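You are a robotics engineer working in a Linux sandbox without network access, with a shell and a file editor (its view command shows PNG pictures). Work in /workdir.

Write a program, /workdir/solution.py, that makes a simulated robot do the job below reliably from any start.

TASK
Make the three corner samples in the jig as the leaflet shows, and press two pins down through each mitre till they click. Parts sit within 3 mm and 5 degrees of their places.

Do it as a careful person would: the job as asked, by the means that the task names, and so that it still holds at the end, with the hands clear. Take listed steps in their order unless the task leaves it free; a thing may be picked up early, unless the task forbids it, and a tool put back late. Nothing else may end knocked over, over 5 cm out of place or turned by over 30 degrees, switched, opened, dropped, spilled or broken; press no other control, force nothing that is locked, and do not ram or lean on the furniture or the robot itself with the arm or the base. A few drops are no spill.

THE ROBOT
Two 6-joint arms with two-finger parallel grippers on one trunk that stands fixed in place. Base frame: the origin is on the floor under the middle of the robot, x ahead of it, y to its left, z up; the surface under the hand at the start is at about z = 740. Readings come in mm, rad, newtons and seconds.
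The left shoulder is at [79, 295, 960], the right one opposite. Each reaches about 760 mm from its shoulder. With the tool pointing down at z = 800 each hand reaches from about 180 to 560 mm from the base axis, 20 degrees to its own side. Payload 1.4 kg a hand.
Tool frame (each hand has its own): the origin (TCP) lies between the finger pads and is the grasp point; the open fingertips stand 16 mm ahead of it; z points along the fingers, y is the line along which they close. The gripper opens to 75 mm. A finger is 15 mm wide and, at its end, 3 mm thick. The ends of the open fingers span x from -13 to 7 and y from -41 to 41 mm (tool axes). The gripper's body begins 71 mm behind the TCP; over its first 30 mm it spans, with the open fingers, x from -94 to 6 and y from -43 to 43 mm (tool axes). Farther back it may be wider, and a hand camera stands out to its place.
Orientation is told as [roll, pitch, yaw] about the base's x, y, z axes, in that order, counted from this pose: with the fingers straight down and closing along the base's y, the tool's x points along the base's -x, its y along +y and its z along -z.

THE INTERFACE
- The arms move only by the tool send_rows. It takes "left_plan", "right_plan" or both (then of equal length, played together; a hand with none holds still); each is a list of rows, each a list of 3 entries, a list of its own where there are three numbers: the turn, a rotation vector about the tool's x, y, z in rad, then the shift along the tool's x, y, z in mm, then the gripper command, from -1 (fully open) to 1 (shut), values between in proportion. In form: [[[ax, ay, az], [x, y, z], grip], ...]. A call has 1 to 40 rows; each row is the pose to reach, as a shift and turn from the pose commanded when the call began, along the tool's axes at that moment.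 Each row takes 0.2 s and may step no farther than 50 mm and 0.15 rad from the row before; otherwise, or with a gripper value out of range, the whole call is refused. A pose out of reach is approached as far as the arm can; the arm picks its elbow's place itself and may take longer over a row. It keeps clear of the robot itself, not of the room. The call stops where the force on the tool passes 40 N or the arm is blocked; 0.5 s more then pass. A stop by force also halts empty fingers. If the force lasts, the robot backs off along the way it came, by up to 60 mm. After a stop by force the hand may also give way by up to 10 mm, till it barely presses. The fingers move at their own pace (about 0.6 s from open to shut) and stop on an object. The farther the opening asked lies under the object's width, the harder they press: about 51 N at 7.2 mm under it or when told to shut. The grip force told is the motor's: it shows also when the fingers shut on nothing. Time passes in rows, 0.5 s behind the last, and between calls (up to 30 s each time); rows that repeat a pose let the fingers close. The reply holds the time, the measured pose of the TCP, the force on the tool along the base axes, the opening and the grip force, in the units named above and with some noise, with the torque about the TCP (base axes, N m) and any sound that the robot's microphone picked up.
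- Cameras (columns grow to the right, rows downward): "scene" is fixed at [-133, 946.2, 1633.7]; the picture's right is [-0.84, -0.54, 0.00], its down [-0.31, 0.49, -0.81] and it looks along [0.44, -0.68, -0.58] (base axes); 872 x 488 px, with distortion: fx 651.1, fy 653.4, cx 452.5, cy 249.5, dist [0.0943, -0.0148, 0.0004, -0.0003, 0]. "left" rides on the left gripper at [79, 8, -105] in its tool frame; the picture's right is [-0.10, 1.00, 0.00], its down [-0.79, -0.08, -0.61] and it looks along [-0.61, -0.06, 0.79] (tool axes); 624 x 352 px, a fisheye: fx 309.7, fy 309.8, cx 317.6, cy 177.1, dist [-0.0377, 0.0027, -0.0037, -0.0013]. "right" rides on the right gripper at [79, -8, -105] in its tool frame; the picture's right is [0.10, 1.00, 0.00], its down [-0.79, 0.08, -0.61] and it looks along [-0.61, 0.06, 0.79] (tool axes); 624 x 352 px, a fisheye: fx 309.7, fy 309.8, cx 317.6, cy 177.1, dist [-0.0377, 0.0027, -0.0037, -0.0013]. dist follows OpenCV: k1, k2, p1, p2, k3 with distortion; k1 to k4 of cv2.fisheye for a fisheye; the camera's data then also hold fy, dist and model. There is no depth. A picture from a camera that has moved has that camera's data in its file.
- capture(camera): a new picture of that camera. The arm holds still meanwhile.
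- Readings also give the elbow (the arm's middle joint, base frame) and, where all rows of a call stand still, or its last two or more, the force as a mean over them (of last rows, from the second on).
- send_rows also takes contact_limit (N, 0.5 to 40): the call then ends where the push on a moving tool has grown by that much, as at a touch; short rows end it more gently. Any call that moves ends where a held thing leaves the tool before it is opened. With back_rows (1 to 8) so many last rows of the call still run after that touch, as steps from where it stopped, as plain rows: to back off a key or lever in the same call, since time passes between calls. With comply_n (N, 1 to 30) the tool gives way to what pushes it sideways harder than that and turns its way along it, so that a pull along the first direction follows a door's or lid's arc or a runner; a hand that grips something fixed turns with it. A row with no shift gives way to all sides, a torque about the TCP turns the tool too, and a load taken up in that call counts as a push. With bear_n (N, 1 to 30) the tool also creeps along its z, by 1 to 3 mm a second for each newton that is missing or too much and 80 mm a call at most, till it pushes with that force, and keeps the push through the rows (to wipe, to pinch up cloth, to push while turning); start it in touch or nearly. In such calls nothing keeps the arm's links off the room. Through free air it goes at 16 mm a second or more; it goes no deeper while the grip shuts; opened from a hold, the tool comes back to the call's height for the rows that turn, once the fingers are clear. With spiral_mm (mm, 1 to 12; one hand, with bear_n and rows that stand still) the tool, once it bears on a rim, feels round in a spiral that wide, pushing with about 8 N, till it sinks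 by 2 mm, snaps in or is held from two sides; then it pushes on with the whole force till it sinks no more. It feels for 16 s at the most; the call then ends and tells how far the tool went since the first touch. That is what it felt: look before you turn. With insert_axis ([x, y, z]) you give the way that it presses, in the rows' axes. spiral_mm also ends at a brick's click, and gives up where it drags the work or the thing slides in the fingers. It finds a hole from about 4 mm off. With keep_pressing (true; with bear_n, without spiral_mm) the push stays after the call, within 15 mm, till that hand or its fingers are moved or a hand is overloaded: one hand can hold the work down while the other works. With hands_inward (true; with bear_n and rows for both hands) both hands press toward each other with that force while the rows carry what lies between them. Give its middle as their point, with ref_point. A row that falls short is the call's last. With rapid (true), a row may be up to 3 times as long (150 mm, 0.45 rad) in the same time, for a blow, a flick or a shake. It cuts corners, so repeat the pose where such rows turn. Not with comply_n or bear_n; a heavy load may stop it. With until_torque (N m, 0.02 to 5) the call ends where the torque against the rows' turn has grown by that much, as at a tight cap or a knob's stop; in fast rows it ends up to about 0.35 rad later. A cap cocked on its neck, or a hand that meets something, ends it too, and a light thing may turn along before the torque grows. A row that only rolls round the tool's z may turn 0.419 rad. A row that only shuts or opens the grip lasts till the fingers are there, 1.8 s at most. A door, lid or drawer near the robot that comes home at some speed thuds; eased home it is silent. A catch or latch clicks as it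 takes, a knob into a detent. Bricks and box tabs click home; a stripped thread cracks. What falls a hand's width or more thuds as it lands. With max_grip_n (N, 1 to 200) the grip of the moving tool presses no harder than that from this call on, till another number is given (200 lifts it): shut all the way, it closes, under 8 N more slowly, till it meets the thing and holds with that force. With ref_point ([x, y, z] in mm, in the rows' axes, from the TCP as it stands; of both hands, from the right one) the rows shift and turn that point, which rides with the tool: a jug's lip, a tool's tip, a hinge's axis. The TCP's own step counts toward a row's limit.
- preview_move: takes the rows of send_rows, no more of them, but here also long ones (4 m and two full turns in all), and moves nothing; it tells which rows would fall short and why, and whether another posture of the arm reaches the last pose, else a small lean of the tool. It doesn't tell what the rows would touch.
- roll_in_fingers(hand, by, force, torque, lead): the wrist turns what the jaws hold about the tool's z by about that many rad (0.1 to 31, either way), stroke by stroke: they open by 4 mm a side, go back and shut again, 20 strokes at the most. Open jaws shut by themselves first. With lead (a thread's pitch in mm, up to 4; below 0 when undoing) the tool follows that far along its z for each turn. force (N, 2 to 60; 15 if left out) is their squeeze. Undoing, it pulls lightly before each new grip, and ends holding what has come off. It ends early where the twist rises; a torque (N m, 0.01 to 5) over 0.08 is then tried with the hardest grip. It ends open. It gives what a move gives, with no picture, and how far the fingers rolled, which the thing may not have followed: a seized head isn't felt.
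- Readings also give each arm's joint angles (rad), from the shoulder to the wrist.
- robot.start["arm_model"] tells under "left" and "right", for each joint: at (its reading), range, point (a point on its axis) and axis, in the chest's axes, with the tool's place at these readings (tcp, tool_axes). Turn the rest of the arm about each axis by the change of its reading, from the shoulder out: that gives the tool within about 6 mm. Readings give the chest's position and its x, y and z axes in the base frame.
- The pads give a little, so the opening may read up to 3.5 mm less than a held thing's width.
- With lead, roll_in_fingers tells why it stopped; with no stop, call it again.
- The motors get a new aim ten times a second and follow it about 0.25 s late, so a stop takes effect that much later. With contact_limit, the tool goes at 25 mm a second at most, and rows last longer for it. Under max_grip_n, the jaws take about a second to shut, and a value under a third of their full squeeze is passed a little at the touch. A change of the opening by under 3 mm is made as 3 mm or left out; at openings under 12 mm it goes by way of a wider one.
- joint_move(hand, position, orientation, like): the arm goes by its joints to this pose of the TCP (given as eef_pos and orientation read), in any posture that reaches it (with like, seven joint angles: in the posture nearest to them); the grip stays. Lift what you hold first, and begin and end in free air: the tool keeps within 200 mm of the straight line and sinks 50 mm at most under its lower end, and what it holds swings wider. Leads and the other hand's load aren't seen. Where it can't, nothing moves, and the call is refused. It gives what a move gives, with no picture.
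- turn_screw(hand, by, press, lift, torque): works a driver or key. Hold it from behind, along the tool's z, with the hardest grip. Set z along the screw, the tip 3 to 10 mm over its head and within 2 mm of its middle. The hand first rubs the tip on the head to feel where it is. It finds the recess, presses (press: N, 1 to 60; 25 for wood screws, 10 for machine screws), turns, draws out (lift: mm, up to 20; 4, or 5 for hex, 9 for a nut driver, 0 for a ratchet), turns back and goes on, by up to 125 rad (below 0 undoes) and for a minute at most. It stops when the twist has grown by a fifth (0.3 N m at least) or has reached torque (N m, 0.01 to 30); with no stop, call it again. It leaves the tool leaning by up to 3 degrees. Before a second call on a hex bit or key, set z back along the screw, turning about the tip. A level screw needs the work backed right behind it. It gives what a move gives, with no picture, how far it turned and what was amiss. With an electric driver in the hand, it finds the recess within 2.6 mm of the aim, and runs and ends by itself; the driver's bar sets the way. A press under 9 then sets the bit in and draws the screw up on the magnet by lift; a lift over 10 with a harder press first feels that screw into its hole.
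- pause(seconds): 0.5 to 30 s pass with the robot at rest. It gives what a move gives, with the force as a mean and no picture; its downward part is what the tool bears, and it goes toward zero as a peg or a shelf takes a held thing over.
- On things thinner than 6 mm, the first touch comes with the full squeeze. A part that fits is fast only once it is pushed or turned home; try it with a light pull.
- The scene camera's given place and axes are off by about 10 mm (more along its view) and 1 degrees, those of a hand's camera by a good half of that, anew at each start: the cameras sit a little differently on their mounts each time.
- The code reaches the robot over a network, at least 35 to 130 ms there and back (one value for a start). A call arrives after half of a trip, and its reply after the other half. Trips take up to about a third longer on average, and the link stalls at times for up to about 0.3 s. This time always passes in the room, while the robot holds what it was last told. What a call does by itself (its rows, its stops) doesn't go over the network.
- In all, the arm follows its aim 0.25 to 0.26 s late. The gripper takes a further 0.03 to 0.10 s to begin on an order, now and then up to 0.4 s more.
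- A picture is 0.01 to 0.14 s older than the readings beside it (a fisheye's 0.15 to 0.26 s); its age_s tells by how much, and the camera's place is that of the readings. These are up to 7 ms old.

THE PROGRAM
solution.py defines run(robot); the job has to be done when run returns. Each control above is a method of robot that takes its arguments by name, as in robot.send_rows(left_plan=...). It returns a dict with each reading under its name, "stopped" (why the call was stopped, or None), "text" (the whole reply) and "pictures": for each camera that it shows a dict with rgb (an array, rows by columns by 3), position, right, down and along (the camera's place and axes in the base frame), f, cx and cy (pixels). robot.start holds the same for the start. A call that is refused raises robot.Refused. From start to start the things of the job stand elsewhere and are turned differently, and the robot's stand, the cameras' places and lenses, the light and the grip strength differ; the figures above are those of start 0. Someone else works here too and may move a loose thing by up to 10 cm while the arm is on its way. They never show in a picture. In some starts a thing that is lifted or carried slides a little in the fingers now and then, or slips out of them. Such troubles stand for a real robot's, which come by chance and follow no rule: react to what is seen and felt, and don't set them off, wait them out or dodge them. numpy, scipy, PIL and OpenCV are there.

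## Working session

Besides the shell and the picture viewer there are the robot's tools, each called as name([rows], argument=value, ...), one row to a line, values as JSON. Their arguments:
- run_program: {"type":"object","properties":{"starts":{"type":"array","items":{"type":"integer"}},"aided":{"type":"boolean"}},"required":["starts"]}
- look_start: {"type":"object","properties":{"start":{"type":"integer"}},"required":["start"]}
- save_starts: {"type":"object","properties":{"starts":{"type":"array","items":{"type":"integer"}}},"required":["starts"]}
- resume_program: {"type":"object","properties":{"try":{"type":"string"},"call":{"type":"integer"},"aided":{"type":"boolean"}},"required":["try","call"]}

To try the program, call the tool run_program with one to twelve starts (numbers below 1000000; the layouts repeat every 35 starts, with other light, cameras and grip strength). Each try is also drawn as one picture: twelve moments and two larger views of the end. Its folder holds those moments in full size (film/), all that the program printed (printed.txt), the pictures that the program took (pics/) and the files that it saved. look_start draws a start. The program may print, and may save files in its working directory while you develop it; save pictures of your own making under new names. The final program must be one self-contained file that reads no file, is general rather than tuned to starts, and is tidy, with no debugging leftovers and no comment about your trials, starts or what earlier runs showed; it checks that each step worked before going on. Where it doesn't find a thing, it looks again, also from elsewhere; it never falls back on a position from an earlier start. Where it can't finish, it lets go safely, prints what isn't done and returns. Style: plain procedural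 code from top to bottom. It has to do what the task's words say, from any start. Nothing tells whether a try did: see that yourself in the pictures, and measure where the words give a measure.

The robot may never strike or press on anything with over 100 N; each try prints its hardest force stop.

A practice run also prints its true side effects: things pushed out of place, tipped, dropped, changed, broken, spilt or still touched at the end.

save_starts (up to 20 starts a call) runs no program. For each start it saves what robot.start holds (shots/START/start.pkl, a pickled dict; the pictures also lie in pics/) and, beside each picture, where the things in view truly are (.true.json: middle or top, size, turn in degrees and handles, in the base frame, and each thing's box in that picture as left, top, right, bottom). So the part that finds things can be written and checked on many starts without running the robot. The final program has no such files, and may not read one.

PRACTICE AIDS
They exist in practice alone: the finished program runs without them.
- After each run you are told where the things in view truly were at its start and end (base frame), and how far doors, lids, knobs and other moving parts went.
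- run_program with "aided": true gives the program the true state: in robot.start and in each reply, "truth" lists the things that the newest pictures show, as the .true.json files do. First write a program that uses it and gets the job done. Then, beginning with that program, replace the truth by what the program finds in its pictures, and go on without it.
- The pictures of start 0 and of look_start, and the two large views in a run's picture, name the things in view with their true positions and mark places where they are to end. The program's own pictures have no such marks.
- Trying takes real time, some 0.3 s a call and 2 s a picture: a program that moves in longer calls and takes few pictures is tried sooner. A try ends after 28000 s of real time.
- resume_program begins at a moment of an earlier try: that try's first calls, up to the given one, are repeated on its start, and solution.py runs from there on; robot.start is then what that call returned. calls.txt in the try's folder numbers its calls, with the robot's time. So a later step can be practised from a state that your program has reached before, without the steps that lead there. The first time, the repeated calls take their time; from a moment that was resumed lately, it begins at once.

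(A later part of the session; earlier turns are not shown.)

```bash
cd /workdir && ls && wc -l src/*.py && cat src/a_geom.py src/b_vision.py
```

```text
L
build.py
cz.py
dev
exp
k0.py
k1.py
k2.py
k3.py
lst.py
mont.py
mp.py
pics
pz.py
runs
shots
solution.py
src
start0
t1.py
t10.py
t11.py
t12.py
t13.py
t2.py
t20.py
t21.py
t22.py
t23.py
t24.py
t25.py
t26.py
t27.py
t28.py
t29.py
t3.py
t30.py
t31.py
t32.py
t4.py
t5.py
t6.py
t7.py
t8.py
t9.py
tmp
up.py
v
zz.py
  166 src/a_geom.py
  209 src/b_vision.py
  105 src/c_models.py
  322 src/d_arm.py
  237 src/e_plan.py
  287 src/f_find.py
  130 src/g_legs.py
  251 src/h_pins.py
 1707 total
"""Makes three mitred corner samples in the pinning jig and pins them.

Lengths are in mm. The world frame is the job board's: its origin is the middle of the board's top, x points away
from the robot and y to the robot's left. Every picture of a hand's camera is matched against a solid model of the
board, which tells where the hand truly is; legs and pins are measured in the same pictures.
"""
import cv2
import numpy as np
from scipy.ndimage import correlate, gaussian_filter, map_coordinates, median_filter
from scipy.spatial import ConvexHull
from scipy.spatial.transform import Rotation

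S = {}  # all that the program knows about the robot and the job
HANDS = ('left', 'right')
SIDE = {'left': 1.0, 'right': -1.0}
OTHER = {'left': 'right', 'right': 'left'}
EYE = np.eye(4)
UP = np.array([0.0, 0.0, 1.0])


# ---------------------------------------------------------------- poses

def rot_x(a):
    c, s = np.cos(a), np.sin(a)
    return np.array([[1, 0, 0], [0, c, -s], [0, s, c]])


def rot_y(a):
    c, s = np.cos(a), np.sin(a)
    return np.array([[c, 0, s], [0, 1, 0], [-s, 0, c]])


def rot_z(a):
    c, s = np.cos(a), np.sin(a)
    return np.array([[c, -s, 0], [s, c, 0], [0, 0, 1]])


def rot_vec(w):
    return cv2.Rodrigues(np.array(w, float))[0]


def vec_of(R):
    return Rotation.from_matrix(R).as_rotvec()


def pose(R, p=(0, 0, 0)):
    T = np.eye(4)
    T[:3, :3], T[:3, 3] = R, p
    return T


def shift(p):
    return pose(np.eye(3), p)


def inv(T):
    return pose(T[:3, :3].T, -T[:3, :3].T @ T[:3, 3])


def apply(T, P):
    return np.asarray(P, float) @ T[:3, :3].T + T[:3, 3]


def twist(x):
    return pose(rot_vec(x[3:]), x[:3])


def untwist(T):
    return np.r_[T[:3, 3], vec_of(T[:3, :3])]


def nudged(T, x):
    """T shifted by x[:3] and turned about its own origin by x[3:], both in the outer axes."""
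    return pose(rot_vec(x[3:]) @ T[:3, :3], T[:3, 3] + x[:3])


def offset(T, base):
    """The x with nudged(base, x) == T."""
    return np.r_[T[:3, 3] - base[:3, 3], vec_of(T[:3, :3] @ base[:3, :3].T)]


def turned_about(point, w):
    R = rot_vec(w)
    return pose(R, point - R @ point)


def norm(v):
    return np.linalg.norm(v, axis=-1)


def unit(v):
    v = np.asarray(v, float)
    return v / (norm(v)[..., None] + 1e-12)


def grid(*axes):
    return np.stack(np.meshgrid(*axes, indexing='ij'), -1).reshape(-1, len(axes))


def firmness(*spread):
    return np.diag(1 / np.array(spread, float) ** 2)


# ---------------------------------------------------------------- the arms' geometry

DOWN = np.diag([-1.0, 1.0, -1.0])
JOINT_LOW = np.array([-2.583, -1.536, 0.40, -1.536, 0.035, -2.059])
JOINT_HIGH = np.array([3.019, 2.059, 3.054, 1.536, 3.107, 2.059])
TCP_FROM_WRIST = np.array([44, 0, 166.3])


def tool_pose(p, yaw=0.0, pitch=0.0):
    """Fingers down, leant away from the robot by pitch and then turned about the vertical by yaw."""
    return pose(rot_z(yaw) @ rot_y(-pitch) @ DOWN, p)


def chain(hand, q):
    """The tool's pose in the base frame, and a point on each joint's axis with that axis."""
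    s = -SIDE[hand]
    A = rot_z(s * q[0])
    foot = np.array([60, -s * 300, 960.0])
    shoulder = foot + A @ [20, 0, 0]
    elbow = shoulder + A @ rot_y(q[1]) @ [0, 0, 264]
    cuff = elbow + A @ rot_y(q[1] + q[2] - np.pi / 2) @ [245, 0, 60]
    D = A @ rot_y(q[1] + q[2] + q[3] - np.pi)
    wrist = cuff + D @ [0, 0, -74]
    F = D @ rot_x(-s * (q[4] - np.pi / 2))
    R = F @ rot_z(-s * q[5]) @ DOWN
    axes = np.array([s * A[:, 2], A[:, 1], A[:, 1], A[:, 1], -s * D[:, 0], -s * F[:, 2]])
    return pose(R, wrist + R @ TCP_FROM_WRIST), np.array([foot, shoulder, elbow, cuff, wrist, wrist]), axes


def forward(hand, q):
    return chain(hand, q)[0]


def inverse(hand, T):
    """Joint angles for tool poses in the base frame. Where the arm is too short, the elbow's is out of range."""
    s, M, fore = -SIDE[hand], T[..., :3, :3] @ DOWN, np.hypot(245, 60)
    x, y, z = np.moveaxis(T[..., :3, 3] - T[..., :3, :3] @ TCP_FROM_WRIST - [60, -s * 300, 960], -1, 0)
    heading = np.arctan2(y, x)
    aside = np.cos(heading)[..., None] * M[..., 1, :] - np.sin(heading)[..., None] * M[..., 0, :]
    lean = np.arctan2(np.cos(heading) * M[..., 0, 2] + np.sin(heading) * M[..., 1, 2], M[..., 2, 2])
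    x, z = np.hypot(x, y) + 74 * np.sin(lean) - 20, z + 74 * np.cos(lean)
    r = np.clip(np.hypot(x, z), 20, 263.999 + fore)
    q1 = np.arctan2(x, z) - np.arccos((r * r + 264 ** 2 - fore ** 2) / (2 * r * 264))
    q2 = np.arccos((r * r - 264 ** 2 - fore ** 2) / (2 * 264 * fore)) + np.arctan2(60, 245)
    return np.stack([s * heading, q1, q2, lean + np.pi - q1 - q2, np.pi / 2 + s * np.arcsin(aside[..., 2] * 0.999999),
                     -s * np.arctan2(aside[..., 0], aside[..., 1])], -1)


def joint_margins(q):
    return np.minimum(q - JOINT_LOW, JOINT_HIGH - q)


def jacobian(hand, q, point=(0, 0, 0)):
    """How a point of the tool moves, and the tool turns, with each joint (base axes)."""
    T, points, axes = chain(hand, q)
    return np.vstack([np.cross(axes, apply(T, point) - points).T, axes.T])


def gravity_torques(hand, q):
    T, points, axes = chain(hand, q)
    centres = np.array([points[1:3].mean(0), points[2:4].mean(0), points[3], points[4], apply(T, [-40, 0, -100])])
    weights = np.outer([1.4, 1.0, 0.45, 0.4, 0.65], -9.81e-3 * UP)
    return np.array([axes[j] @ np.cross(centres - points[j], weights)[max(j - 1, 0):].sum(0) for j in range(6)])


# ---------------------------------------------------------------- solids, as the cameras see them

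COLOURS = {'blue': (115, 145, 178), 'green': (95, 135, 112), 'wood': (190, 150, 100), 'black': (55, 55, 57),
           'grey': (128, 130, 134), 'red': (110, 52, 58), 'cut': (135, 130, 120), 'hand': (62, 60, 60),
           'brown': (66, 52, 47), 'gold': (150, 125, 70), 'silver': (125, 130, 130),
           'grey patch': (170, 170, 175), 'red patch': (165, 55, 60), 'unknown': (120, 120, 120)}
MATERIAL = {name: k for k, name in enumerate(COLOURS)}
LOG_COLOUR = np.log(np.array(list(COLOURS.values()), float))


def box(x0, x1, y0, y1, z0, z1):
    return grid([x0, x1], [y0, y1], [z0, z1]).astype(float)


def prism(axis, a0, a1, profile):
    return np.array([np.insert(np.array(p, float), axis, a) for a in (a0, a1) for p in profile])


def make_body(solids, step=5.0):
    """From convex solids (corners, material): their planes, and points along the edges that show."""
    planes, points, directions, materials = [], [], [], []
    for corners, material in solids:
        faces = []
        for face in ConvexHull(corners).equations:
            if not any(np.abs(face - known).max() < 1e-3 for known in faces):
                faces.append(face)
        faces = np.array(faces)
        planes.append(faces)
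        on = np.abs(corners @ faces[:, :3].T + faces[:, 3]) < 2e-3
        for i, j in zip(*np.nonzero(np.tril(on.astype(int) @ on.T >= 2, -1))):
            along = corners[j] - corners[i]
            n = round(norm(along) / (step if norm(along) < 300 else 2 * step) + 0.3)
            points += [corners[i] + along * (k + 0.5) / n for k in range(n)]
            directions += [unit(along)] * n
            materials += [material] * n
    most = max(len(faces) for faces in planes)
    planes = np.array([faces[np.arange(most) % len(faces)] for faces in planes])
    points, directions = np.array(points), np.array(directions)
    a = unit(np.cross(directions, [0.31, 0.53, 0.79]))
    b = np.cross(directions, a)
    buried = sum((depths(planes, points + 0.04 * (a * np.cos(t) + b * np.sin(t))) < 0).any(1)
                 for t in np.arange(36) * np.pi / 18)
    keep = (buried != 18) & (buried < 35) & (np.array(materials) != 'green')
    keep &= np.isin(np.arange(len(points)), np.unique(points.round(1), axis=0, return_index=True)[1])
    low, high = np.array([c.min(0) for c, _ in solids]), np.array([c.max(0) for c, _ in solids])
    return {'planes': planes, 'low': low, 'high': high, 'centre': (low + high) / 2, 'radius': norm(high - low) / 2,
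            'material': np.array([[MATERIAL[m]] * most for _, m in solids]), 'points': points[keep],
            'directions': directions[keep], 'concave': buried[keep] > 18,
            'corners': np.array([c[np.arange(12) % len(c)] for c, _ in solids]),
            'frame': np.vstack([points[keep]] + [c for c, _ in solids])}


def depths(planes, points):
    """For each point and convex solid, how far the point lies outside the solid's farthest face."""
    flat = planes.reshape(-1, 4)
    return (points @ flat[:, :3].T + flat[:, 3]).reshape(len(points), *planes.shape[:2]).max(2)


def cast(items, rays):
    """The first hit of each ray among items (body, pose in the camera's frame): distance, item, material, normal."""
    distance, who = np.full(len(rays), np.inf), np.full(len(rays), -1)
    material, normal = np.full(len(rays), MATERIAL['unknown']), np.zeros((len(rays), 3))
    for k, (body, T) in enumerate(items):
        origin, local = inv(T)[:3, 3], rays @ T[:3, :3]
        centres = body['centre'] - origin
        ahead = local @ centres.T
        ray, solid = np.nonzero(((centres ** 2).sum(1) - ahead ** 2 < body['radius'] ** 2) & (ahead > -body['radius']))
        if not len(ray):
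            continue
        planes = body['planes']
        rate = np.einsum('ikc,ic->ik', planes[solid, :, :3], local[ray])
        rate[np.abs(rate) < 1e-9] = 1e-9
        t = -(planes[:, :, :3] @ origin + planes[:, :, 3])[solid] / rate
        face = np.where(rate < 0, t, -np.inf).argmax(1)
        entry = t[np.arange(len(ray)), face]
        hit = np.nonzero((entry < np.where(rate > 0, t, np.inf).min(1)) & (entry > 0) & (entry < distance[ray]))[0]
        hit = hit[np.argsort(-entry[hit])]
        distance[ray[hit]], who[ray[hit]] = entry[hit], k
        material[ray[hit]] = body['material'][solid[hit], face[hit]]
        normal[ray[hit]] = planes[solid[hit], face[hit], :3] @ T[:3, :3].T
    return distance, who, material, normal


def prepared(picture):
    axes = np.array([picture['right'], picture['down'], picture['along']]).T
    u, _, v = np.linalg.svd(axes)
    return dict(picture, soft=cv2.GaussianBlur(picture['rgb'].astype(np.float32), (0, 0), 0.7),
                told=pose(u @ v, picture['position']), up=axes[2])


def project(picture, P):
    k, r = picture['dist'], np.hypot(P[..., 0], P[..., 1]) + 1e-9
    if picture['model'] == 'fisheye':
        t = np.minimum(np.arctan2(r, P[..., 2]), 1.45)
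        scale = t * np.polyval([k[3], k[2], k[1], k[0], 1], t * t) / r
    else:
        z = np.maximum(P[..., 2], 0.7 * r)
        scale = np.polyval([k[4], k[1], k[0], 1], (r / z) ** 2) / z
    return P[..., :2] * scale[..., None] * [picture['f'], picture['fy']] + [picture['cx'], picture['cy']]


def pixel_rays(picture, uv):
    focal = np.array([picture['f'], picture['fy']])
    a = (np.asarray(uv, float) - [picture['cx'], picture['cy']]) / focal
    for _ in range(7):
        r = norm(a)[..., None] + 1e-9
        if picture['model'] == 'fisheye':
            rays = np.concatenate([a / r * np.sin(r), np.cos(r)], -1)
        else:
            rays = unit(np.concatenate([a, np.ones_like(r)], -1))
        a = a + 0.97 * (uv - project(picture, rays)) / focal
    return rays


def in_frame(picture, uv):
    height, width = picture['rgb'].shape[:2]
    inside = (np.abs(uv[..., 0] - width / 2) < width / 2 - 3) & (np.abs(uv[..., 1] - height / 2) < height / 2 - 3)
    return inside & ((picture['model'] != 'fisheye') | (norm(uv - [picture['cx'], picture['cy']]) < 297))


def sample(image, uv):
    flat = uv.reshape(-1, 2).astype(np.float32)
    padded = np.vstack([flat, np.zeros((1000 - len(flat) % 1000, 2), np.float32)]).reshape(-1, 1000, 2)
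    values = cv2.remap(image, padded, None, cv2.INTER_LINEAR, borderMode=cv2.BORDER_REPLICATE)
    return values.reshape(-1, *image.shape[2:])[:len(flat)].reshape(uv.shape[:-1] + image.shape[2:])


def find_edges(picture, items, k, reach):
    """For the visible edge points of item k: the likeliest edges of the picture within reach pixels across them."""
    body, T = items[k]
    P = apply(T, body['points'])
    index = np.nonzero(in_frame(picture, project(picture, P)))[0]
    index = index[cast(items, unit(P[index]))[0] > norm(P[index]) - 0.7]
    P, along = P[index], body['directions'][index] @ T[:3, :3].T
    uv, rays, across = project(picture, P), unit(P), np.cross(unit(P), along)
    tangent = unit(project(picture, P + 0.1 * along) - uv)
    normal = tangent[:, ::-1] * [1, -1]
    normal *= np.sign(((project(picture, P + 0.1 * across) - uv) * normal).sum(1))[:, None]

    # What the model shows on either side tells whether an edge is to be expected, and in which colours.
    distance, who, material, facing = [
        a.reshape(4, len(P), *a.shape[1:]) for a in
        cast(items, np.vstack([unit(rays + unit(across) * s / picture['f']) for s in (-2.2, -0.4, 0.4, 2.2)]))]
    alike = (material[1:] == material[:-1]) & (who[1:] == who[:-1])
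    same_face = alike & (((facing[1:] * facing[:-1]).sum(2) > 0.99) | (who[1:] < 0))
    colour = LOG_COLOUR[material] + np.log(0.62 + 0.38 * np.clip(facing @ picture['up'], -0.3, 1))[..., None]
    expected, outline, clean = colour[2] - colour[1], material[1] != material[2], same_face[0] & same_face[2]
    unknown = (material[1:3] == MATERIAL['unknown']).any(0)
    use = (norm(across) > 0.25) & ~same_face[1] & ((who == k) | (distance > 0.98 * norm(P) - 1)).all(0)
    use &= outline if reach > 8 or body.get('outline only') else clean | outline & alike[0] & alike[2]
    worth = np.where(outline, 1.0, np.where(np.abs(expected[:, 0]) > 0.15, 0.6, 0.3)) * np.where(clean, 1, 0.4)
    worth *= np.where(unknown, 0.4, 1) * np.where(body['concave'][index] & ~outline, 0.3, 1)
    index, uv, normal, tangent, expected, worth, unknown = [
        a[use] for a in (index, uv, normal, tangent, expected, worth, unknown)]

    g = 2 if reach < 8 else 1
    steps = np.arange(-(reach + 3) * g, (reach + 3) * g + 1) / g
    line = uv[:, None] + steps[:, None] * normal[:, None]
    profile = sum(sample(picture['soft'], line + t * tangent[:, None]) for t in (-1.5, 0, 1.5)) / 3
    slope = norm(profile[:, 2 * g:] - profile[:, :-2 * g])
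    before, peak, after = [slope[:, g + d:slope.shape[1] - g + d] for d in (-1, 0, 1)]
    at = steps[2 * g:-2 * g] + np.clip((before - after) / np.minimum(before - 2 * peak + after, -1e-6), -1, 1) / 2 / g
    change = np.log(profile[:, 4 * g:] + 8) - np.log(profile[:, :-4 * g] + 8)
    light, light_due = change.mean(2), expected.mean(1)[:, None]
    tint, tint_due = change - light[..., None], (expected - light_due)[:, None]
    likely = np.exp(-0.5 * (norm(tint - 0.8 * tint_due) / (0.13 + 0.3 * norm(tint_due))) ** 2)
    likely *= np.where((light * light_due < 0) & (np.abs(light_due) > 0.15) & (norm(tint_due) < 0.3), 0.15, 1)
    weight = np.where(unknown[:, None], 0.7, likely) * peak ** 2 / (peak ** 2 + 14.0 ** 2)
    weight *= (peak >= before) & (peak > after) & in_frame(picture, line[:, 2 * g:-2 * g])
    best = np.argsort(-weight, axis=1)[:, :4]
    return {'points': body['points'][index], 'normal': normal, 'worth': worth,
            'at': (uv * normal).sum(1)[:, None] + np.take_along_axis(at, best, 1),
            'weight': np.take_along_axis(weight, best, 1)}


def match_edges(picture, edges, T, sigma):
    """Each edge point's place across its edge, its miss in pixels and its weight, with the body at T."""
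    place = (project(picture, apply(T, edges['points'])) * edges['normal']).sum(1)
    miss = edges['at'] - place[:, None]
    weight = edges['weight'] / (1 + (miss / sigma) ** 2 / 2) ** 2
    best = np.arange(len(place)), weight.argmax(1)
    return place, miss[best], weight[best] * edges['worth']


def refine(X, views, prior, reaches):
    """Moves the pose X till the model's edges lie on the pictures' edges.

    views(X) lists (picture, items in its camera's frame, the items that count); prior is the firmness of X as given.
    Gives the pose, the share of the expected edges that was found, how much was expected, and the firmness gained.
    """
    start = X
    for reach in reaches:
        found = [(v, k, find_edges(picture, items, k, reach))
                 for v, (picture, items, counted) in enumerate(views(X)) for k in counted]
        for sigma in np.geomspace(reach / 1.5, max(0.55, reach / 5), 4):
            now, varied = views(X), [views(X @ twist(x)) for x in np.eye(6) * 1e-4]
            gained, pull, share, due = np.zeros((6, 6)), np.zeros(6), 0.0, 1e-6
            for v, k, edges in found:
                picture = now[v][0]
                place, miss, weight = match_edges(picture, edges, now[v][1][k][1], sigma)
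                moved = project(picture, np.array([apply(other[v][1][k][1], edges['points']) for other in varied]))
                J = ((moved * edges['normal']).sum(2) - place) / 1e-4
                gained += (J * weight) @ J.T / sigma ** 2
                pull += (J * weight) @ miss / sigma ** 2
                share, due = share + weight.sum(), due + edges['worth'].sum()
            X = X @ twist(np.linalg.solve(gained + prior, pull - prior @ untwist(inv(start) @ X)))
    return {'pose': X, 'score': share / due, 'due': due, 'gained': gained}
```

```bash
cd /workdir && cat src/c_models.py src/d_arm.py
```

```text
# ---------------------------------------------------------------- the things of the job

LEG_COLOURS = ('red', 'grey', 'black')
STATION_Y = {'red': -125.0, 'grey': 0.0, 'black': 125.0}
BEADS = {'red': 'gold', 'grey': 'grey', 'black': 'silver'}
LEG_AXES = {'upright': [0, 1, 2], 'lying': [0, 2, 1]}  # the axes along its thickness, its width and its length
JIG_X = 60.4
POCKET_RIM, CHANNEL_RIM, SAMPLE_TOP = 56.4, 98.7, 111.5
HOLES_Y = (43.0, 34.0)  # along a lying leg, from its middle
PIN_PLACES = [np.array([-60.0, 100.0 - 40 * k, 25.0]) for k in range(6)]  # the tops of their heads
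PIN_LENGTH = 25.0
LEG_PROFILE = ([(0, 0), (23.8, 0), (23.8, 15.4), (20.6, 17.5), (0, 17.9)],
               [(23.8, 7.5), (29.8, 7.5), (29.8, 11), (23.8, 15.4)])  # (from the outer face, from the back)


def wall(axis, a0, a1, inner, outer, z0, z1):
    """A wall along an axis, with a lead-in on its inner side."""
    lead = inner + 2.1 * np.sign(outer - inner)
    return prism(axis, a0, a1, [(inner, z0), (outer, z0), (outer, z1), (lead, z1), (inner, z1 - 2.3)])


def board_body():
    wood = [box(-71.8, -47.6, -112.2, 112.2, 0, 11.6)]
    for x, inward in ((6.1, 1), (114.4, -1)):
        for s in (1, -1):
            wood += [box(x, x + 30.3 * inward, 204.2 * s, 198.9 * s, 0, 5.7),
                     box(x, x + 5.3 * inward, 198.9 * s, 173.9 * s, 0, 5.7)]
    for x, y in ((-90, 300), (-5, 370), (80, 335)):
        for s in (1, -1):
            wood += [wall(0, x - 17.4, x + 17.4, y + 15.1 * s, y + 23.1 * s, 0, 21.8),
                     wall(1, y - 15.1, y + 15.1, x + 9.4 * s, x + 17.4 * s, 0, 21.8),
                     wall(1, -368.2, -290.5, x + 0.4 + 9.4 * s, x + 0.4 + 17.4 * s, 0, 24.7)]
        wood += [wall(0, x - 9, x + 9.8, -360.2, -368.2, 0, 24.7), box(x - 9, x + 9.8, -360.2, -290.5, 0, 7.1),
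                 box(x + 2.3, x + 9.8, -360.2, -290.5, 7.1, 13.4)]
    flat = [(box(-164.5, 164.5, -429.6, 429.6, -9, 0), 'blue'), (box(-215, 420, -440, 440, -40, -9), 'green')]
    return make_body(flat + [(corners, 'wood') for corners in wood])


def jig_body():
    x, half, outer = JIG_X, 9.43, 17.4
    wood, patches = [box(15.5, 104.7, -194.9, 194.9, 0, 11.4)], []
    for colour, y in STATION_Y.items():
        wood += [wall(0, x - outer, x + outer, y + 50.3, y + 58.2, 11.4, POCKET_RIM),
                 box(x - outer, x + outer, y - 57.9, y + 19.7, 11.4, 81.4),
                 box(x + 1.95, x + half, y - 50, y + 19.7, 81.4, 87.3),
                 wall(0, x - half, x + half, y - 50, y - 57.9, 81.4, CHANNEL_RIM)]
        for s in (1, -1):
            wood += [wall(1, y + 19.7, y + 50.3, x + half * s, x + outer * s, 11.4, POCKET_RIM),
                     wall(1, y - 57.9, y + 19.7, x + half * s, x + outer * s, 81.4, CHANNEL_RIM)]
        patches.append((box(20.5, 36.5, y - 25, y + 15, 11.4, 11.7), 'black' if colour == 'black' else colour + ' patch'))
    return make_body([(corners, 'wood') for corners in wood] + patches)


def leg_body(kind, colour):
    """A leg about its middle, with the axes that it has in the jig."""
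    order = LEG_AXES[kind]
    body = make_body([(np.array([(9 - v, 15 - u, a) for u, v in part for a in (-50, 50 - u)])[:, order], colour)
                      for part in LEG_PROFILE], step=2.5)
    back, outer, end = np.moveaxis(body['planes'][:, :, order], -1, 0)
    if colour == 'red':
        body['material'][(back > 0.9) | (outer < -0.9)] = MATERIAL['brown']
    body['material'][0, (back[0] < -0.7) & (outer[0] < -0.4)] = MATERIAL[BEADS[colour]]
    body['material'][np.abs(end) > 0.5] = MATERIAL['cut']
    return body


def seat(leg):
    """Where a leg belongs."""
    y = STATION_Y[leg['colour']]
    middle = (JIG_X, y + 35, SAMPLE_TOP - 50) if leg['kind'] == 'upright' else (JIG_X, y, SAMPLE_TOP - 15)
    return S['jig'] @ shift(middle)


def finger_body(side):
    # Each section: z, the near and the far edge's x, the pad's y at those edges, and the back's y.
    sections = [(16, 6.5, -5.9, 0, 0, 2.8), (-10.7, 6.4, -28.5, 0, 0.7, 7.6), (-40.7, 6.5, -56.3, 1.4, 2.8, 20),
                (-53, 6.8, -80, 2, 3.6, 23.2)]
    rings = [np.array([(near, a, z), (near, back, z), (far, b, z), (far, b + 0.7 * (back - a), z)]) * [1, side, 1]
             for z, near, far, a, b, back in sections]
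    return dict(make_body([(np.vstack(pair), 'hand') for pair in zip(rings, rings[1:])], step=2.5), **{'outline only': True})


def build_models():
    S['board body'], S['jig body'] = board_body(), jig_body()
    S['leg body'] = {(kind, colour): leg_body(kind, colour) for kind in ('upright', 'lying') for colour in LEG_COLOURS}
    S['finger body'] = {side: finger_body(side) for side in (1, -1)}
    S['root body'] = {side: make_body([(box(-94, 9, 2 * side, 25 * side, -75, -53.01), 'hand')], 8) for side in (1, -1)}
    S['palm body'] = make_body([(box(-96, 14, -50, 50, -100, -66), 'hand')], 8)
    S['pin body'] = make_body([(box(-2, 2, -2, 2, -PIN_LENGTH, 0), 'hand')])
    S['housing body'] = make_body([(box(*sides), 'hand') for sides in (
        (-99, 14, -52, 52, -104, -53), (-81, -7, -37, 37, -205, -104), (14, 65, -16, 16, -122, -94),
        (61, 105, -26, 26, -134, -88))], 12)
    S['shelf body'] = make_body([(box(-200, 150, -420, 420, 600, 905), 'hand')], 12)
    S['room body'] = make_body([(box(-215, 700, -900, 900, -60, -9), 'green'), (box(-215, 0, 495, 680, -9, 25), 'green'),
                                (prism(1, -220, 220, [(225, -9), (430, -9), (430, 256), (350, 256)]), 'wood')], 12)
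    S['unseen body'] = make_body([(box(-215, 260, -470, 520, -9, 100), 'green')])
    S['grasps'] = {kind: leg_grasps(kind) for kind in LEG_AXES}


def hand_items(T, gap):
    """The fingers, their roots and the palm of a tool at T."""
    return [(S[part][side], T @ shift((0, side * gap / 2, 0))) for part in ('finger body', 'root body')
            for side in (1, -1)] + [(S['palm body'], T)]


# ---------------------------------------------------------------- where the hands truly are

ERROR_SPREAD = np.r_[0.05, [0.03] * 5, 30, 30, 10, [0.015] * 2, 0.002, 0.002, 0.02, 0.02, [3] * 3, [0.01] * 3, [0.008] * 6,
                     [0.0015] * 6]
LOCAL_SPREAD = np.array([0.6, 0.6, 0.6, 0.002, 0.002, 0.002])
PICTURE_SPREAD = np.array([0.2, 0.2, 0.2, 0.0007, 0.0007, 0.0007])


def error_terms(hand, q, lag):
    """How joint offsets, the stand, sag, the tool's seat, gearing and play each would displace the tool."""
    T, points, _ = chain(hand, q)
    J, R, zero = jacobian(hand, q), T[:3, :3], np.zeros((3, 3))
    stand = np.block([[np.eye(3), np.cross(np.eye(3), T[:3, 3] - points[0]).T], [zero, np.eye(3)]])
    return np.hstack([J, stand[:, :5], (J * gravity_torques(hand, q))[:, 1:5], np.block([[R, zero], [zero, R]]),
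                      J * (q - [0, 0.5, 1.5, 1, 1.57, 0]), J * np.tanh(lag / 0.004)]) * ERROR_SPREAD


def error_links(arm, q, terms):
    """Covariance between the error at q and the errors seen so far."""
    near = np.exp(-0.5 * (norm(arm['seen q'] - q) / 0.4) ** 2)
    return terms @ arm['seen terms'].T + np.kron(near, np.diag(LOCAL_SPREAD ** 2))


def learn_error(hand, T, noise):
    """Takes in that the tool was seen at T with this covariance (base axes)."""
    arm = S[hand]
    arm['seen'].append((arm['q'], error_terms(hand, arm['q'], arm['lag']), offset(S['board'] @ T, forward(hand, arm['q'])), noise))
    if len(arm['seen']) > 60:
        apart = norm(arm['seen q'][:, None] - arm['seen q']) + np.tril(np.full((60, 60), np.inf))
        del arm['seen'][apart[:-8].min(1).argmin()]
    arm['seen q'], arm['seen terms'] = np.array([s[0] for s in arm['seen']]), np.vstack([s[1] for s in arm['seen']])
    K = np.vstack([error_links(arm, q, terms) for q, terms, _, _ in arm['seen']])
    for k, seen in enumerate(arm['seen']):
        K[6 * k:6 * k + 6, 6 * k:6 * k + 6] += seen[3] + np.diag(PICTURE_SPREAD ** 2)
    arm['seen inverse'] = np.linalg.inv(K)
    arm['seen weights'] = arm['seen inverse'] @ np.concatenate([s[2] for s in arm['seen']])
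    arm['stand'] = shift(-(arm['seen weights'] @ arm['seen terms'] * ERROR_SPREAD)[6:9]) @ S['board']


def error_at(hand, q, lag=np.zeros(6)):
    arm = S[hand]
    return error_links(arm, q, error_terms(hand, q, lag)) @ arm['seen weights'] if arm['seen'] else np.zeros(6)


def error_doubt(hand):
    """Covariance of the tool's present true pose (base axes)."""
    arm = S[hand]
    terms = error_terms(hand, arm['q'], arm['lag'])
    doubt = terms @ terms.T + np.diag(LOCAL_SPREAD ** 2 + PICTURE_SPREAD ** 2)
    if arm['seen']:
        links = error_links(arm, arm['q'], terms)
        doubt -= links @ arm['seen inverse'] @ links.T
    return doubt


def tool_at(hand, q, lag=np.zeros(6)):
    return inv(S['board']) @ nudged(forward(hand, q), error_at(hand, q, lag))


def tool_now(hand):
    return tool_at(hand, S[hand]['q'], S[hand]['lag'])


def joints_for(hand, T):
    """The joint readings at which the tool truly is at T; None if there are none."""
    goal = S['board'] @ T
    q = inverse(hand, goal)
    for _ in range(3 if q[2] < 0.9 else 2):
        q = inverse(hand, nudged(goal, -error_at(hand, q)))
    return q if joint_margins(q).min() > 0.03 else None


def world_items():
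    items = [(S['board body'], EYE), (S['jig body'], S['jig'])]
    return items + [(leg['body'], leg['pose']) for leg in S['legs'] if leg['pose'] is not None]


def carried_items(hand, T):
    arm = S[hand]
    return hand_items(T, arm['gap']) + ([(arm['holds']['body'], T @ arm['grasp'])] if arm['holds'] else [])


def seen_from(camera, items):
    view = inv(camera)
    return [(body, view @ T) for body, T in items]


def blueness(picture):
    """About 1 where the picture has the board's colour, about -1 elsewhere."""
    logs = np.log(picture['soft'] + 10)
    blue = logs[..., 2] - logs[..., 1]
    return np.clip((blue - np.percentile(blue[logs.mean(2) > 4], 93) + 0.14) / 0.06, -1, 1).astype(np.float32)


def align_roughly(picture, camera, own, span):
    """Turns the camera till the board's blue lies where the picture is blue."""
    uv = grid(np.arange(6, 620, 7.0), np.arange(4, 350, 7.0))
    rays = pixel_rays(picture, uv)
    free = in_frame(picture, uv) & (cast(own, rays)[1] < 0)
    rays, seen = rays[free], sample(blueness(picture), uv[free])
    rows, columns = np.arange(-60, 410, 4.0), np.arange(-60, 690, 4.0)
    wide = pixel_rays(picture, grid(rows, columns)[:, ::-1])
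    for reach, n in ((span, 11), (span / 4, 7)):
        due = cast(seen_from(camera, world_items()), wide)[2] == MATERIAL['blue']
        due = cv2.GaussianBlur(2 * due.reshape(len(rows), -1).astype(np.float32) - 1, (0, 0), 0.8)
        turns = grid(*[np.linspace(-reach, reach, n)] * 3)
        scores = [(sample(due, (project(picture, rays @ rot_vec(w).T) + 60) / 4) * seen).mean() - 0.3 * w @ w for w in turns]
        camera = camera @ pose(rot_vec(turns[np.argmax(scores)]))
    return camera


def capture(camera):
    return prepared(S['robot'].capture(camera=camera)['pictures'][camera])


def locate(hand, picture):
    """Finds the camera's true pose from the board and the jig in the picture, and learns the arm's error from it."""
    arm = S[hand]
    mount, expected = arm['mount'], tool_now(hand)
    picture['own'] = own = seen_from(mount, carried_items(hand, EYE))
    axes = np.kron(np.eye(2), (S['board'] @ expected)[:3, :3])
    doubt = axes.T @ error_doubt(hand) @ axes
    blur = np.sqrt(np.trace(doubt[:3, :3]) / 200 ** 2 + np.trace(doubt[3:, 3:])) * picture['f']
    world = world_items()

    def views(T):
        return [(picture, seen_from(T @ mount, world) + own, (0, 1))]

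    best = None
    for span in (0, 0.11) if blur < 10 else (0.11, 0.2):
        if span:
            start = align_roughly(picture, expected @ mount, own, span) @ inv(mount)
            fit = refine(start, views, firmness(15, 15, 15, 0.05, 0.05, 0.05), (20, 10, 6, 3))
        else:
            fit = refine(expected, views, np.linalg.inv(9 * doubt), (10, 5, 3) if blur > 2.5 else (5, 3))
        if best is None or fit['score'] > best['score'] + 0.05:
            best = fit
        if best['score'] > 0.42 or best['due'] < 25:
            break
    picture['located'] = best['score'] > 0.36 and best['due'] > 25
    if picture['located']:
        learn_error(hand, best['pose'], axes @ np.linalg.inv(best['gained'] / 8 + firmness(50, 50, 50, 0.2, 0.2, 0.2)) @ axes.T)
    picture['fit'], picture['hand'] = best, hand
    picture['tool'] = best['pose'] if picture['located'] else expected
    picture['pose'] = picture['tool'] @ mount
    return picture


def look(hand):
    return locate(hand, capture(hand))


def find_mount(hand, shots):
    """How the camera sits on its gripper, from the fingers' outlines in (picture, gap) pairs."""
    def views(mount):
        return [(picture, seen_from(mount, hand_items(EYE, gap)), (0, 1)) for picture, gap in shots]

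    return refine(S[hand]['told mount'], views, firmness(3.5, 3.5, 6.5, 0.006, 0.006, 0.006), (30, 16, 8, 4, 3))


def find_board(pictures):
    """The board's pose in the base frame, roughly, from where the hands' cameras see its blue and its wood."""
    spots, seen = [], []
    for hand, picture in pictures.items():
        uv = grid(np.arange(6, 620, 9.0), np.arange(4, 350, 9.0))
        rays = pixel_rays(picture, uv)
        down = rays @ picture['told'][:3, :3].T
        use = in_frame(picture, uv) & (down[:, 2] < -0.35)
        use &= cast(seen_from(S[hand]['mount'], hand_items(EYE, S[hand]['gap'])), rays)[1] < 0
        eye = picture['told'][:3, 3]
        spots.append((eye + down[use] * (755 - eye[2]) / down[use, 2:])[:, :2])
        logs = np.log(sample(picture['soft'], uv[use]) + 10)
        seen.append(np.c_[sample(blueness(picture), uv[use]), np.clip((logs[:, 0] - logs[:, 2] - 0.3) / 0.15, 0, 1)])
    spots, seen = np.vstack(spots), np.vstack(seen)
    cells = grid(np.arange(-500, 501, 5.0), np.arange(-700, 701, 5.0), [3.0])
    wood = np.any([((cells > low) & (cells < high)).all(1) for body in (S['board body'], S['jig body'])
                   for low, high in zip(body['low'], body['high'])], 0)
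    blue = (np.abs(cells[:, :2]) < [165, 430]).all(1) & ~wood
    behind_jig = (np.abs(cells[:, :2] - [160, 0]) < [60, 230]).all(1)
    due = np.c_[np.where(blue, 1, -1), np.where(wood, 3, -3 * blue)] * ~behind_jig[:, None]
    due = cv2.GaussianBlur(due.reshape(201, 281, 2).astype(np.float32), (0, 0), 1.5)
    best = np.array([480.0, 0.0, 0.0])
    for reach, counts in (((220, 360, 0.3), (23, 31, 7)), ((24, 30, 0.06), (7, 7, 7))):
        tries = best + grid(*[np.linspace(-r, r, n) for r, n in zip(reach, counts)])
        scores = [(sample(due, (((spots - (x, y)) @ rot_z(yaw)[:2, :2] + (500, 700)) / 5)[:, ::-1]) * seen).sum()
                  for x, y, yaw in tries]
        best = tries[np.argmax(scores)]
    return pose(rot_z(best[2]), (best[0], best[1], 749))


# ---------------------------------------------------------------- moving the arms

STIFFNESS = np.array([80.0, 80.0, 80.0, 11.0, 11.0, 11.0])  # N m per rad
SLIDING_LAG = np.array([0.0028, 0.014, 0.009, 0.009, 0.005, 0.006])  # a joint comes to rest this far behind its aim
LEAST_SLIP = np.array([0.0012, 0.005, 0.003, 0.005, 0.003, 0.003])
SLIP_SPREAD = np.array([0.0012, 0.003, 0.0025, 0.004, 0.002, 0.002])


def take_readings(reply):
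    S['reply'] = reply
    for hand in HANDS:
        arm = S[hand]
        T = pose(Rotation.from_euler('xyz', reply[hand + '_orientation']).as_matrix() @ DOWN, reply[hand + '_eef_pos'])
        q = np.delete(reply[hand + '_joint angles'], 2)
        scale = np.array([1 / 0.08] * 3 + [1 / 0.0004] * 3)  # the pose is told more finely than the joints are
        A = np.vstack([jacobian(hand, q) * scale[:, None], np.eye(6) / 0.0005])
        arm['q'] = q + np.linalg.lstsq(A, np.r_[offset(T, forward(hand, q)) * scale, np.zeros(6)], rcond=None)[0]
        arm['gap'], arm['squeeze'] = reply[hand + '_finger_gap'], reply[hand + '_finger_force']
        arm['force'] = np.array(reply.get(hand + '_mean force') or reply[hand + '_ft_force'])
        arm.setdefault('aim', arm['q'])
        arm['lag'] = arm['aim'] - arm['q']


def rows_for(hand, aims):
    back, grip = inv(forward(hand, S[hand]['aim'])), 1 - S[hand]['opening'] / 37.5
    steps = [untwist(back @ forward(hand, q)) for q in aims]
    return [[step[3:].tolist(), step[:3].tolist(), grip] for step in steps]


def send(hand, aims, **options):
    """Sends joint aims, one a row. Tells whether all of them ran."""
    for k in range(0, len(aims), 40):
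        part = aims[k:k + 40]
        reply = S['robot'].send_rows(**{hand + '_plan': rows_for(hand, part)}, **options)
        S[hand]['aim'] = part[-1]
        take_readings(reply)
        if reply['stopped'] or 'short' in reply['text'] or 'out of reach' in reply['text']:
            S[hand]['aim'] = S[hand]['q']
            return False
    return True


def between(hand, a, b, step, turn=0.11):
    """Evenly spaced joint angles after a, up to b."""
    probes = [forward(hand, q) for q in np.linspace(a, b, 5)]
    moves = np.array([offset(y, x) for x, y in zip(probes, probes[1:])])
    n = int(np.ceil(4 * max(norm(moves[:, :3]).max() / step, norm(moves[:, 3:]).max() / turn, 1e-6)))
    return list(np.linspace(a, b, n + 1)[1:])


def follow(hand, path, extra=0.0):
    """Runs through joint angles, with each joint's aim leading by its friction's lag, and comes to rest."""
    arm = S[hand]
    lead, last, aims = arm['lag'].copy(), arm['q'].copy(), []
    for q in path:
        moving = np.abs(q - last) > 0.0015
        lead = np.where(moving, np.sign(q - last) * SLIDING_LAG, lead)
        last = np.where(moving, q, last)
        aims.append(np.clip(last + lead + extra, JOINT_LOW - [0, 0, 0.1, 0, 0, 0], JOINT_HIGH))
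    rows = [q for a, b in zip([arm['aim']] + aims, aims) for q in between(hand, a, b, 45, 0.14)]
    return send(hand, rows + rows[-1:])


def set_gap(hand, opening, **options):
    S[hand]['opening'] = opening
    return send(hand, [S[hand]['aim']] * 4, **options)


def line(hand, goal, step=10.0):
    """Joint angles along the straight way from the tool's present pose to the goal; None if part is out of reach."""
    start = tool_now(hand)
    way = offset(goal, start)
    n = int(np.ceil(max(norm(way[:3]) / step, norm(way[3:]) / 0.06, 1e-6)))
    path = [joints_for(hand, nudged(start, way * k / n)) for k in range(1, n + 1)]
    return None if any(q is None for q in path) else path


def board_jacobian(hand, point):
    return np.kron(np.eye(2), S['board'][:3, :3].T) @ jacobian(hand, S[hand]['q'], point)


def settle(hand, goal, point, within, tries, slope=UP):
    """Brings a point of the tool to where it is with the tool at goal, within (across the slope, in height, in turn).

    The joints stick and slip, so each try moves only those that promise most and leaves the others at ease.
    """
    arm, urge, metric = S[hand], np.zeros(6), np.eye(6)
    metric[:2, 2] = -slope[:2]
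    metric /= np.repeat(within, (2, 1, 3))[:, None]
    choices = grid(*[(False, True)] * 6)[1:]
    for attempt in range(tries + 1):
        miss = metric @ offset(goal @ shift(point), tool_now(hand) @ shift(point))
        if max(norm(miss[:2]), abs(miss[2]), norm(miss[3:])) < 1 or attempt == tries:
            break
        J = metric @ board_jacobian(hand, point)
        steps = np.linalg.solve((J.T @ J) * choices[:, None] * choices[..., None] + np.eye(6), ((J.T @ miss) * choices)[..., None])[..., 0]
        steps = np.sign(steps) * np.maximum(np.abs(steps), LEAST_SLIP) * choices
        step = steps[np.argmin(norm(miss - steps @ J.T) ** 2 + choices @ (norm(J.T) * SLIP_SPREAD) ** 2)]
        before = arm['q']
        urge = np.where(urge * step > 0, urge, 0)
        send(hand, between(hand, arm['aim'], before + step + np.sign(step) * SLIDING_LAG + urge, 45, 0.14))
        urge = np.where((arm['q'] - before) * step < 0.35 * step ** 2, urge + np.sign(step) * 0.6 * LEAST_SLIP, 0)
    return attempt < tries, attempt


def begin(robot):
    S.clear()
    S.update(robot=robot, jig=EYE, pins=list(PIN_PLACES))
    build_models()
    S['legs'] = [{'kind': kind, 'colour': colour, 'body': S['leg body'][kind, colour], 'pose': None}
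                 for kind in LEG_AXES for colour in LEG_COLOURS]
    for hand in HANDS:
        S[hand] = {'seen': [], 'holds': None, 'opening': 75.0}
    take_readings(robot.start)
    pictures = {hand: prepared(robot.start['pictures'][hand]) for hand in HANDS}
    for hand, picture in pictures.items():
        S[hand]['told mount'] = inv(forward(hand, S[hand]['q'])) @ picture['told']
        S[hand]['mount'], S[hand]['lens'] = find_mount(hand, [(picture, S[hand]['gap'])])['pose'], picture
        S[hand]['open view'] = open_view(hand)
    S['board'] = find_board(pictures)
    for hand, picture in pictures.items():
        locate(hand, picture)


def jump(hand, q):
    """Goes to joint angles by the robot's own joint move, which also renews what is known of the arm's aim."""
    T = forward(hand, q)
    S[hand]['aim'] = q
    take_readings(S['robot'].joint_move(hand=hand, position=T[:3, 3].tolist(),
                                        orientation=Rotation.from_matrix(T[:3, :3] @ DOWN).as_euler('xyz').tolist()))
```

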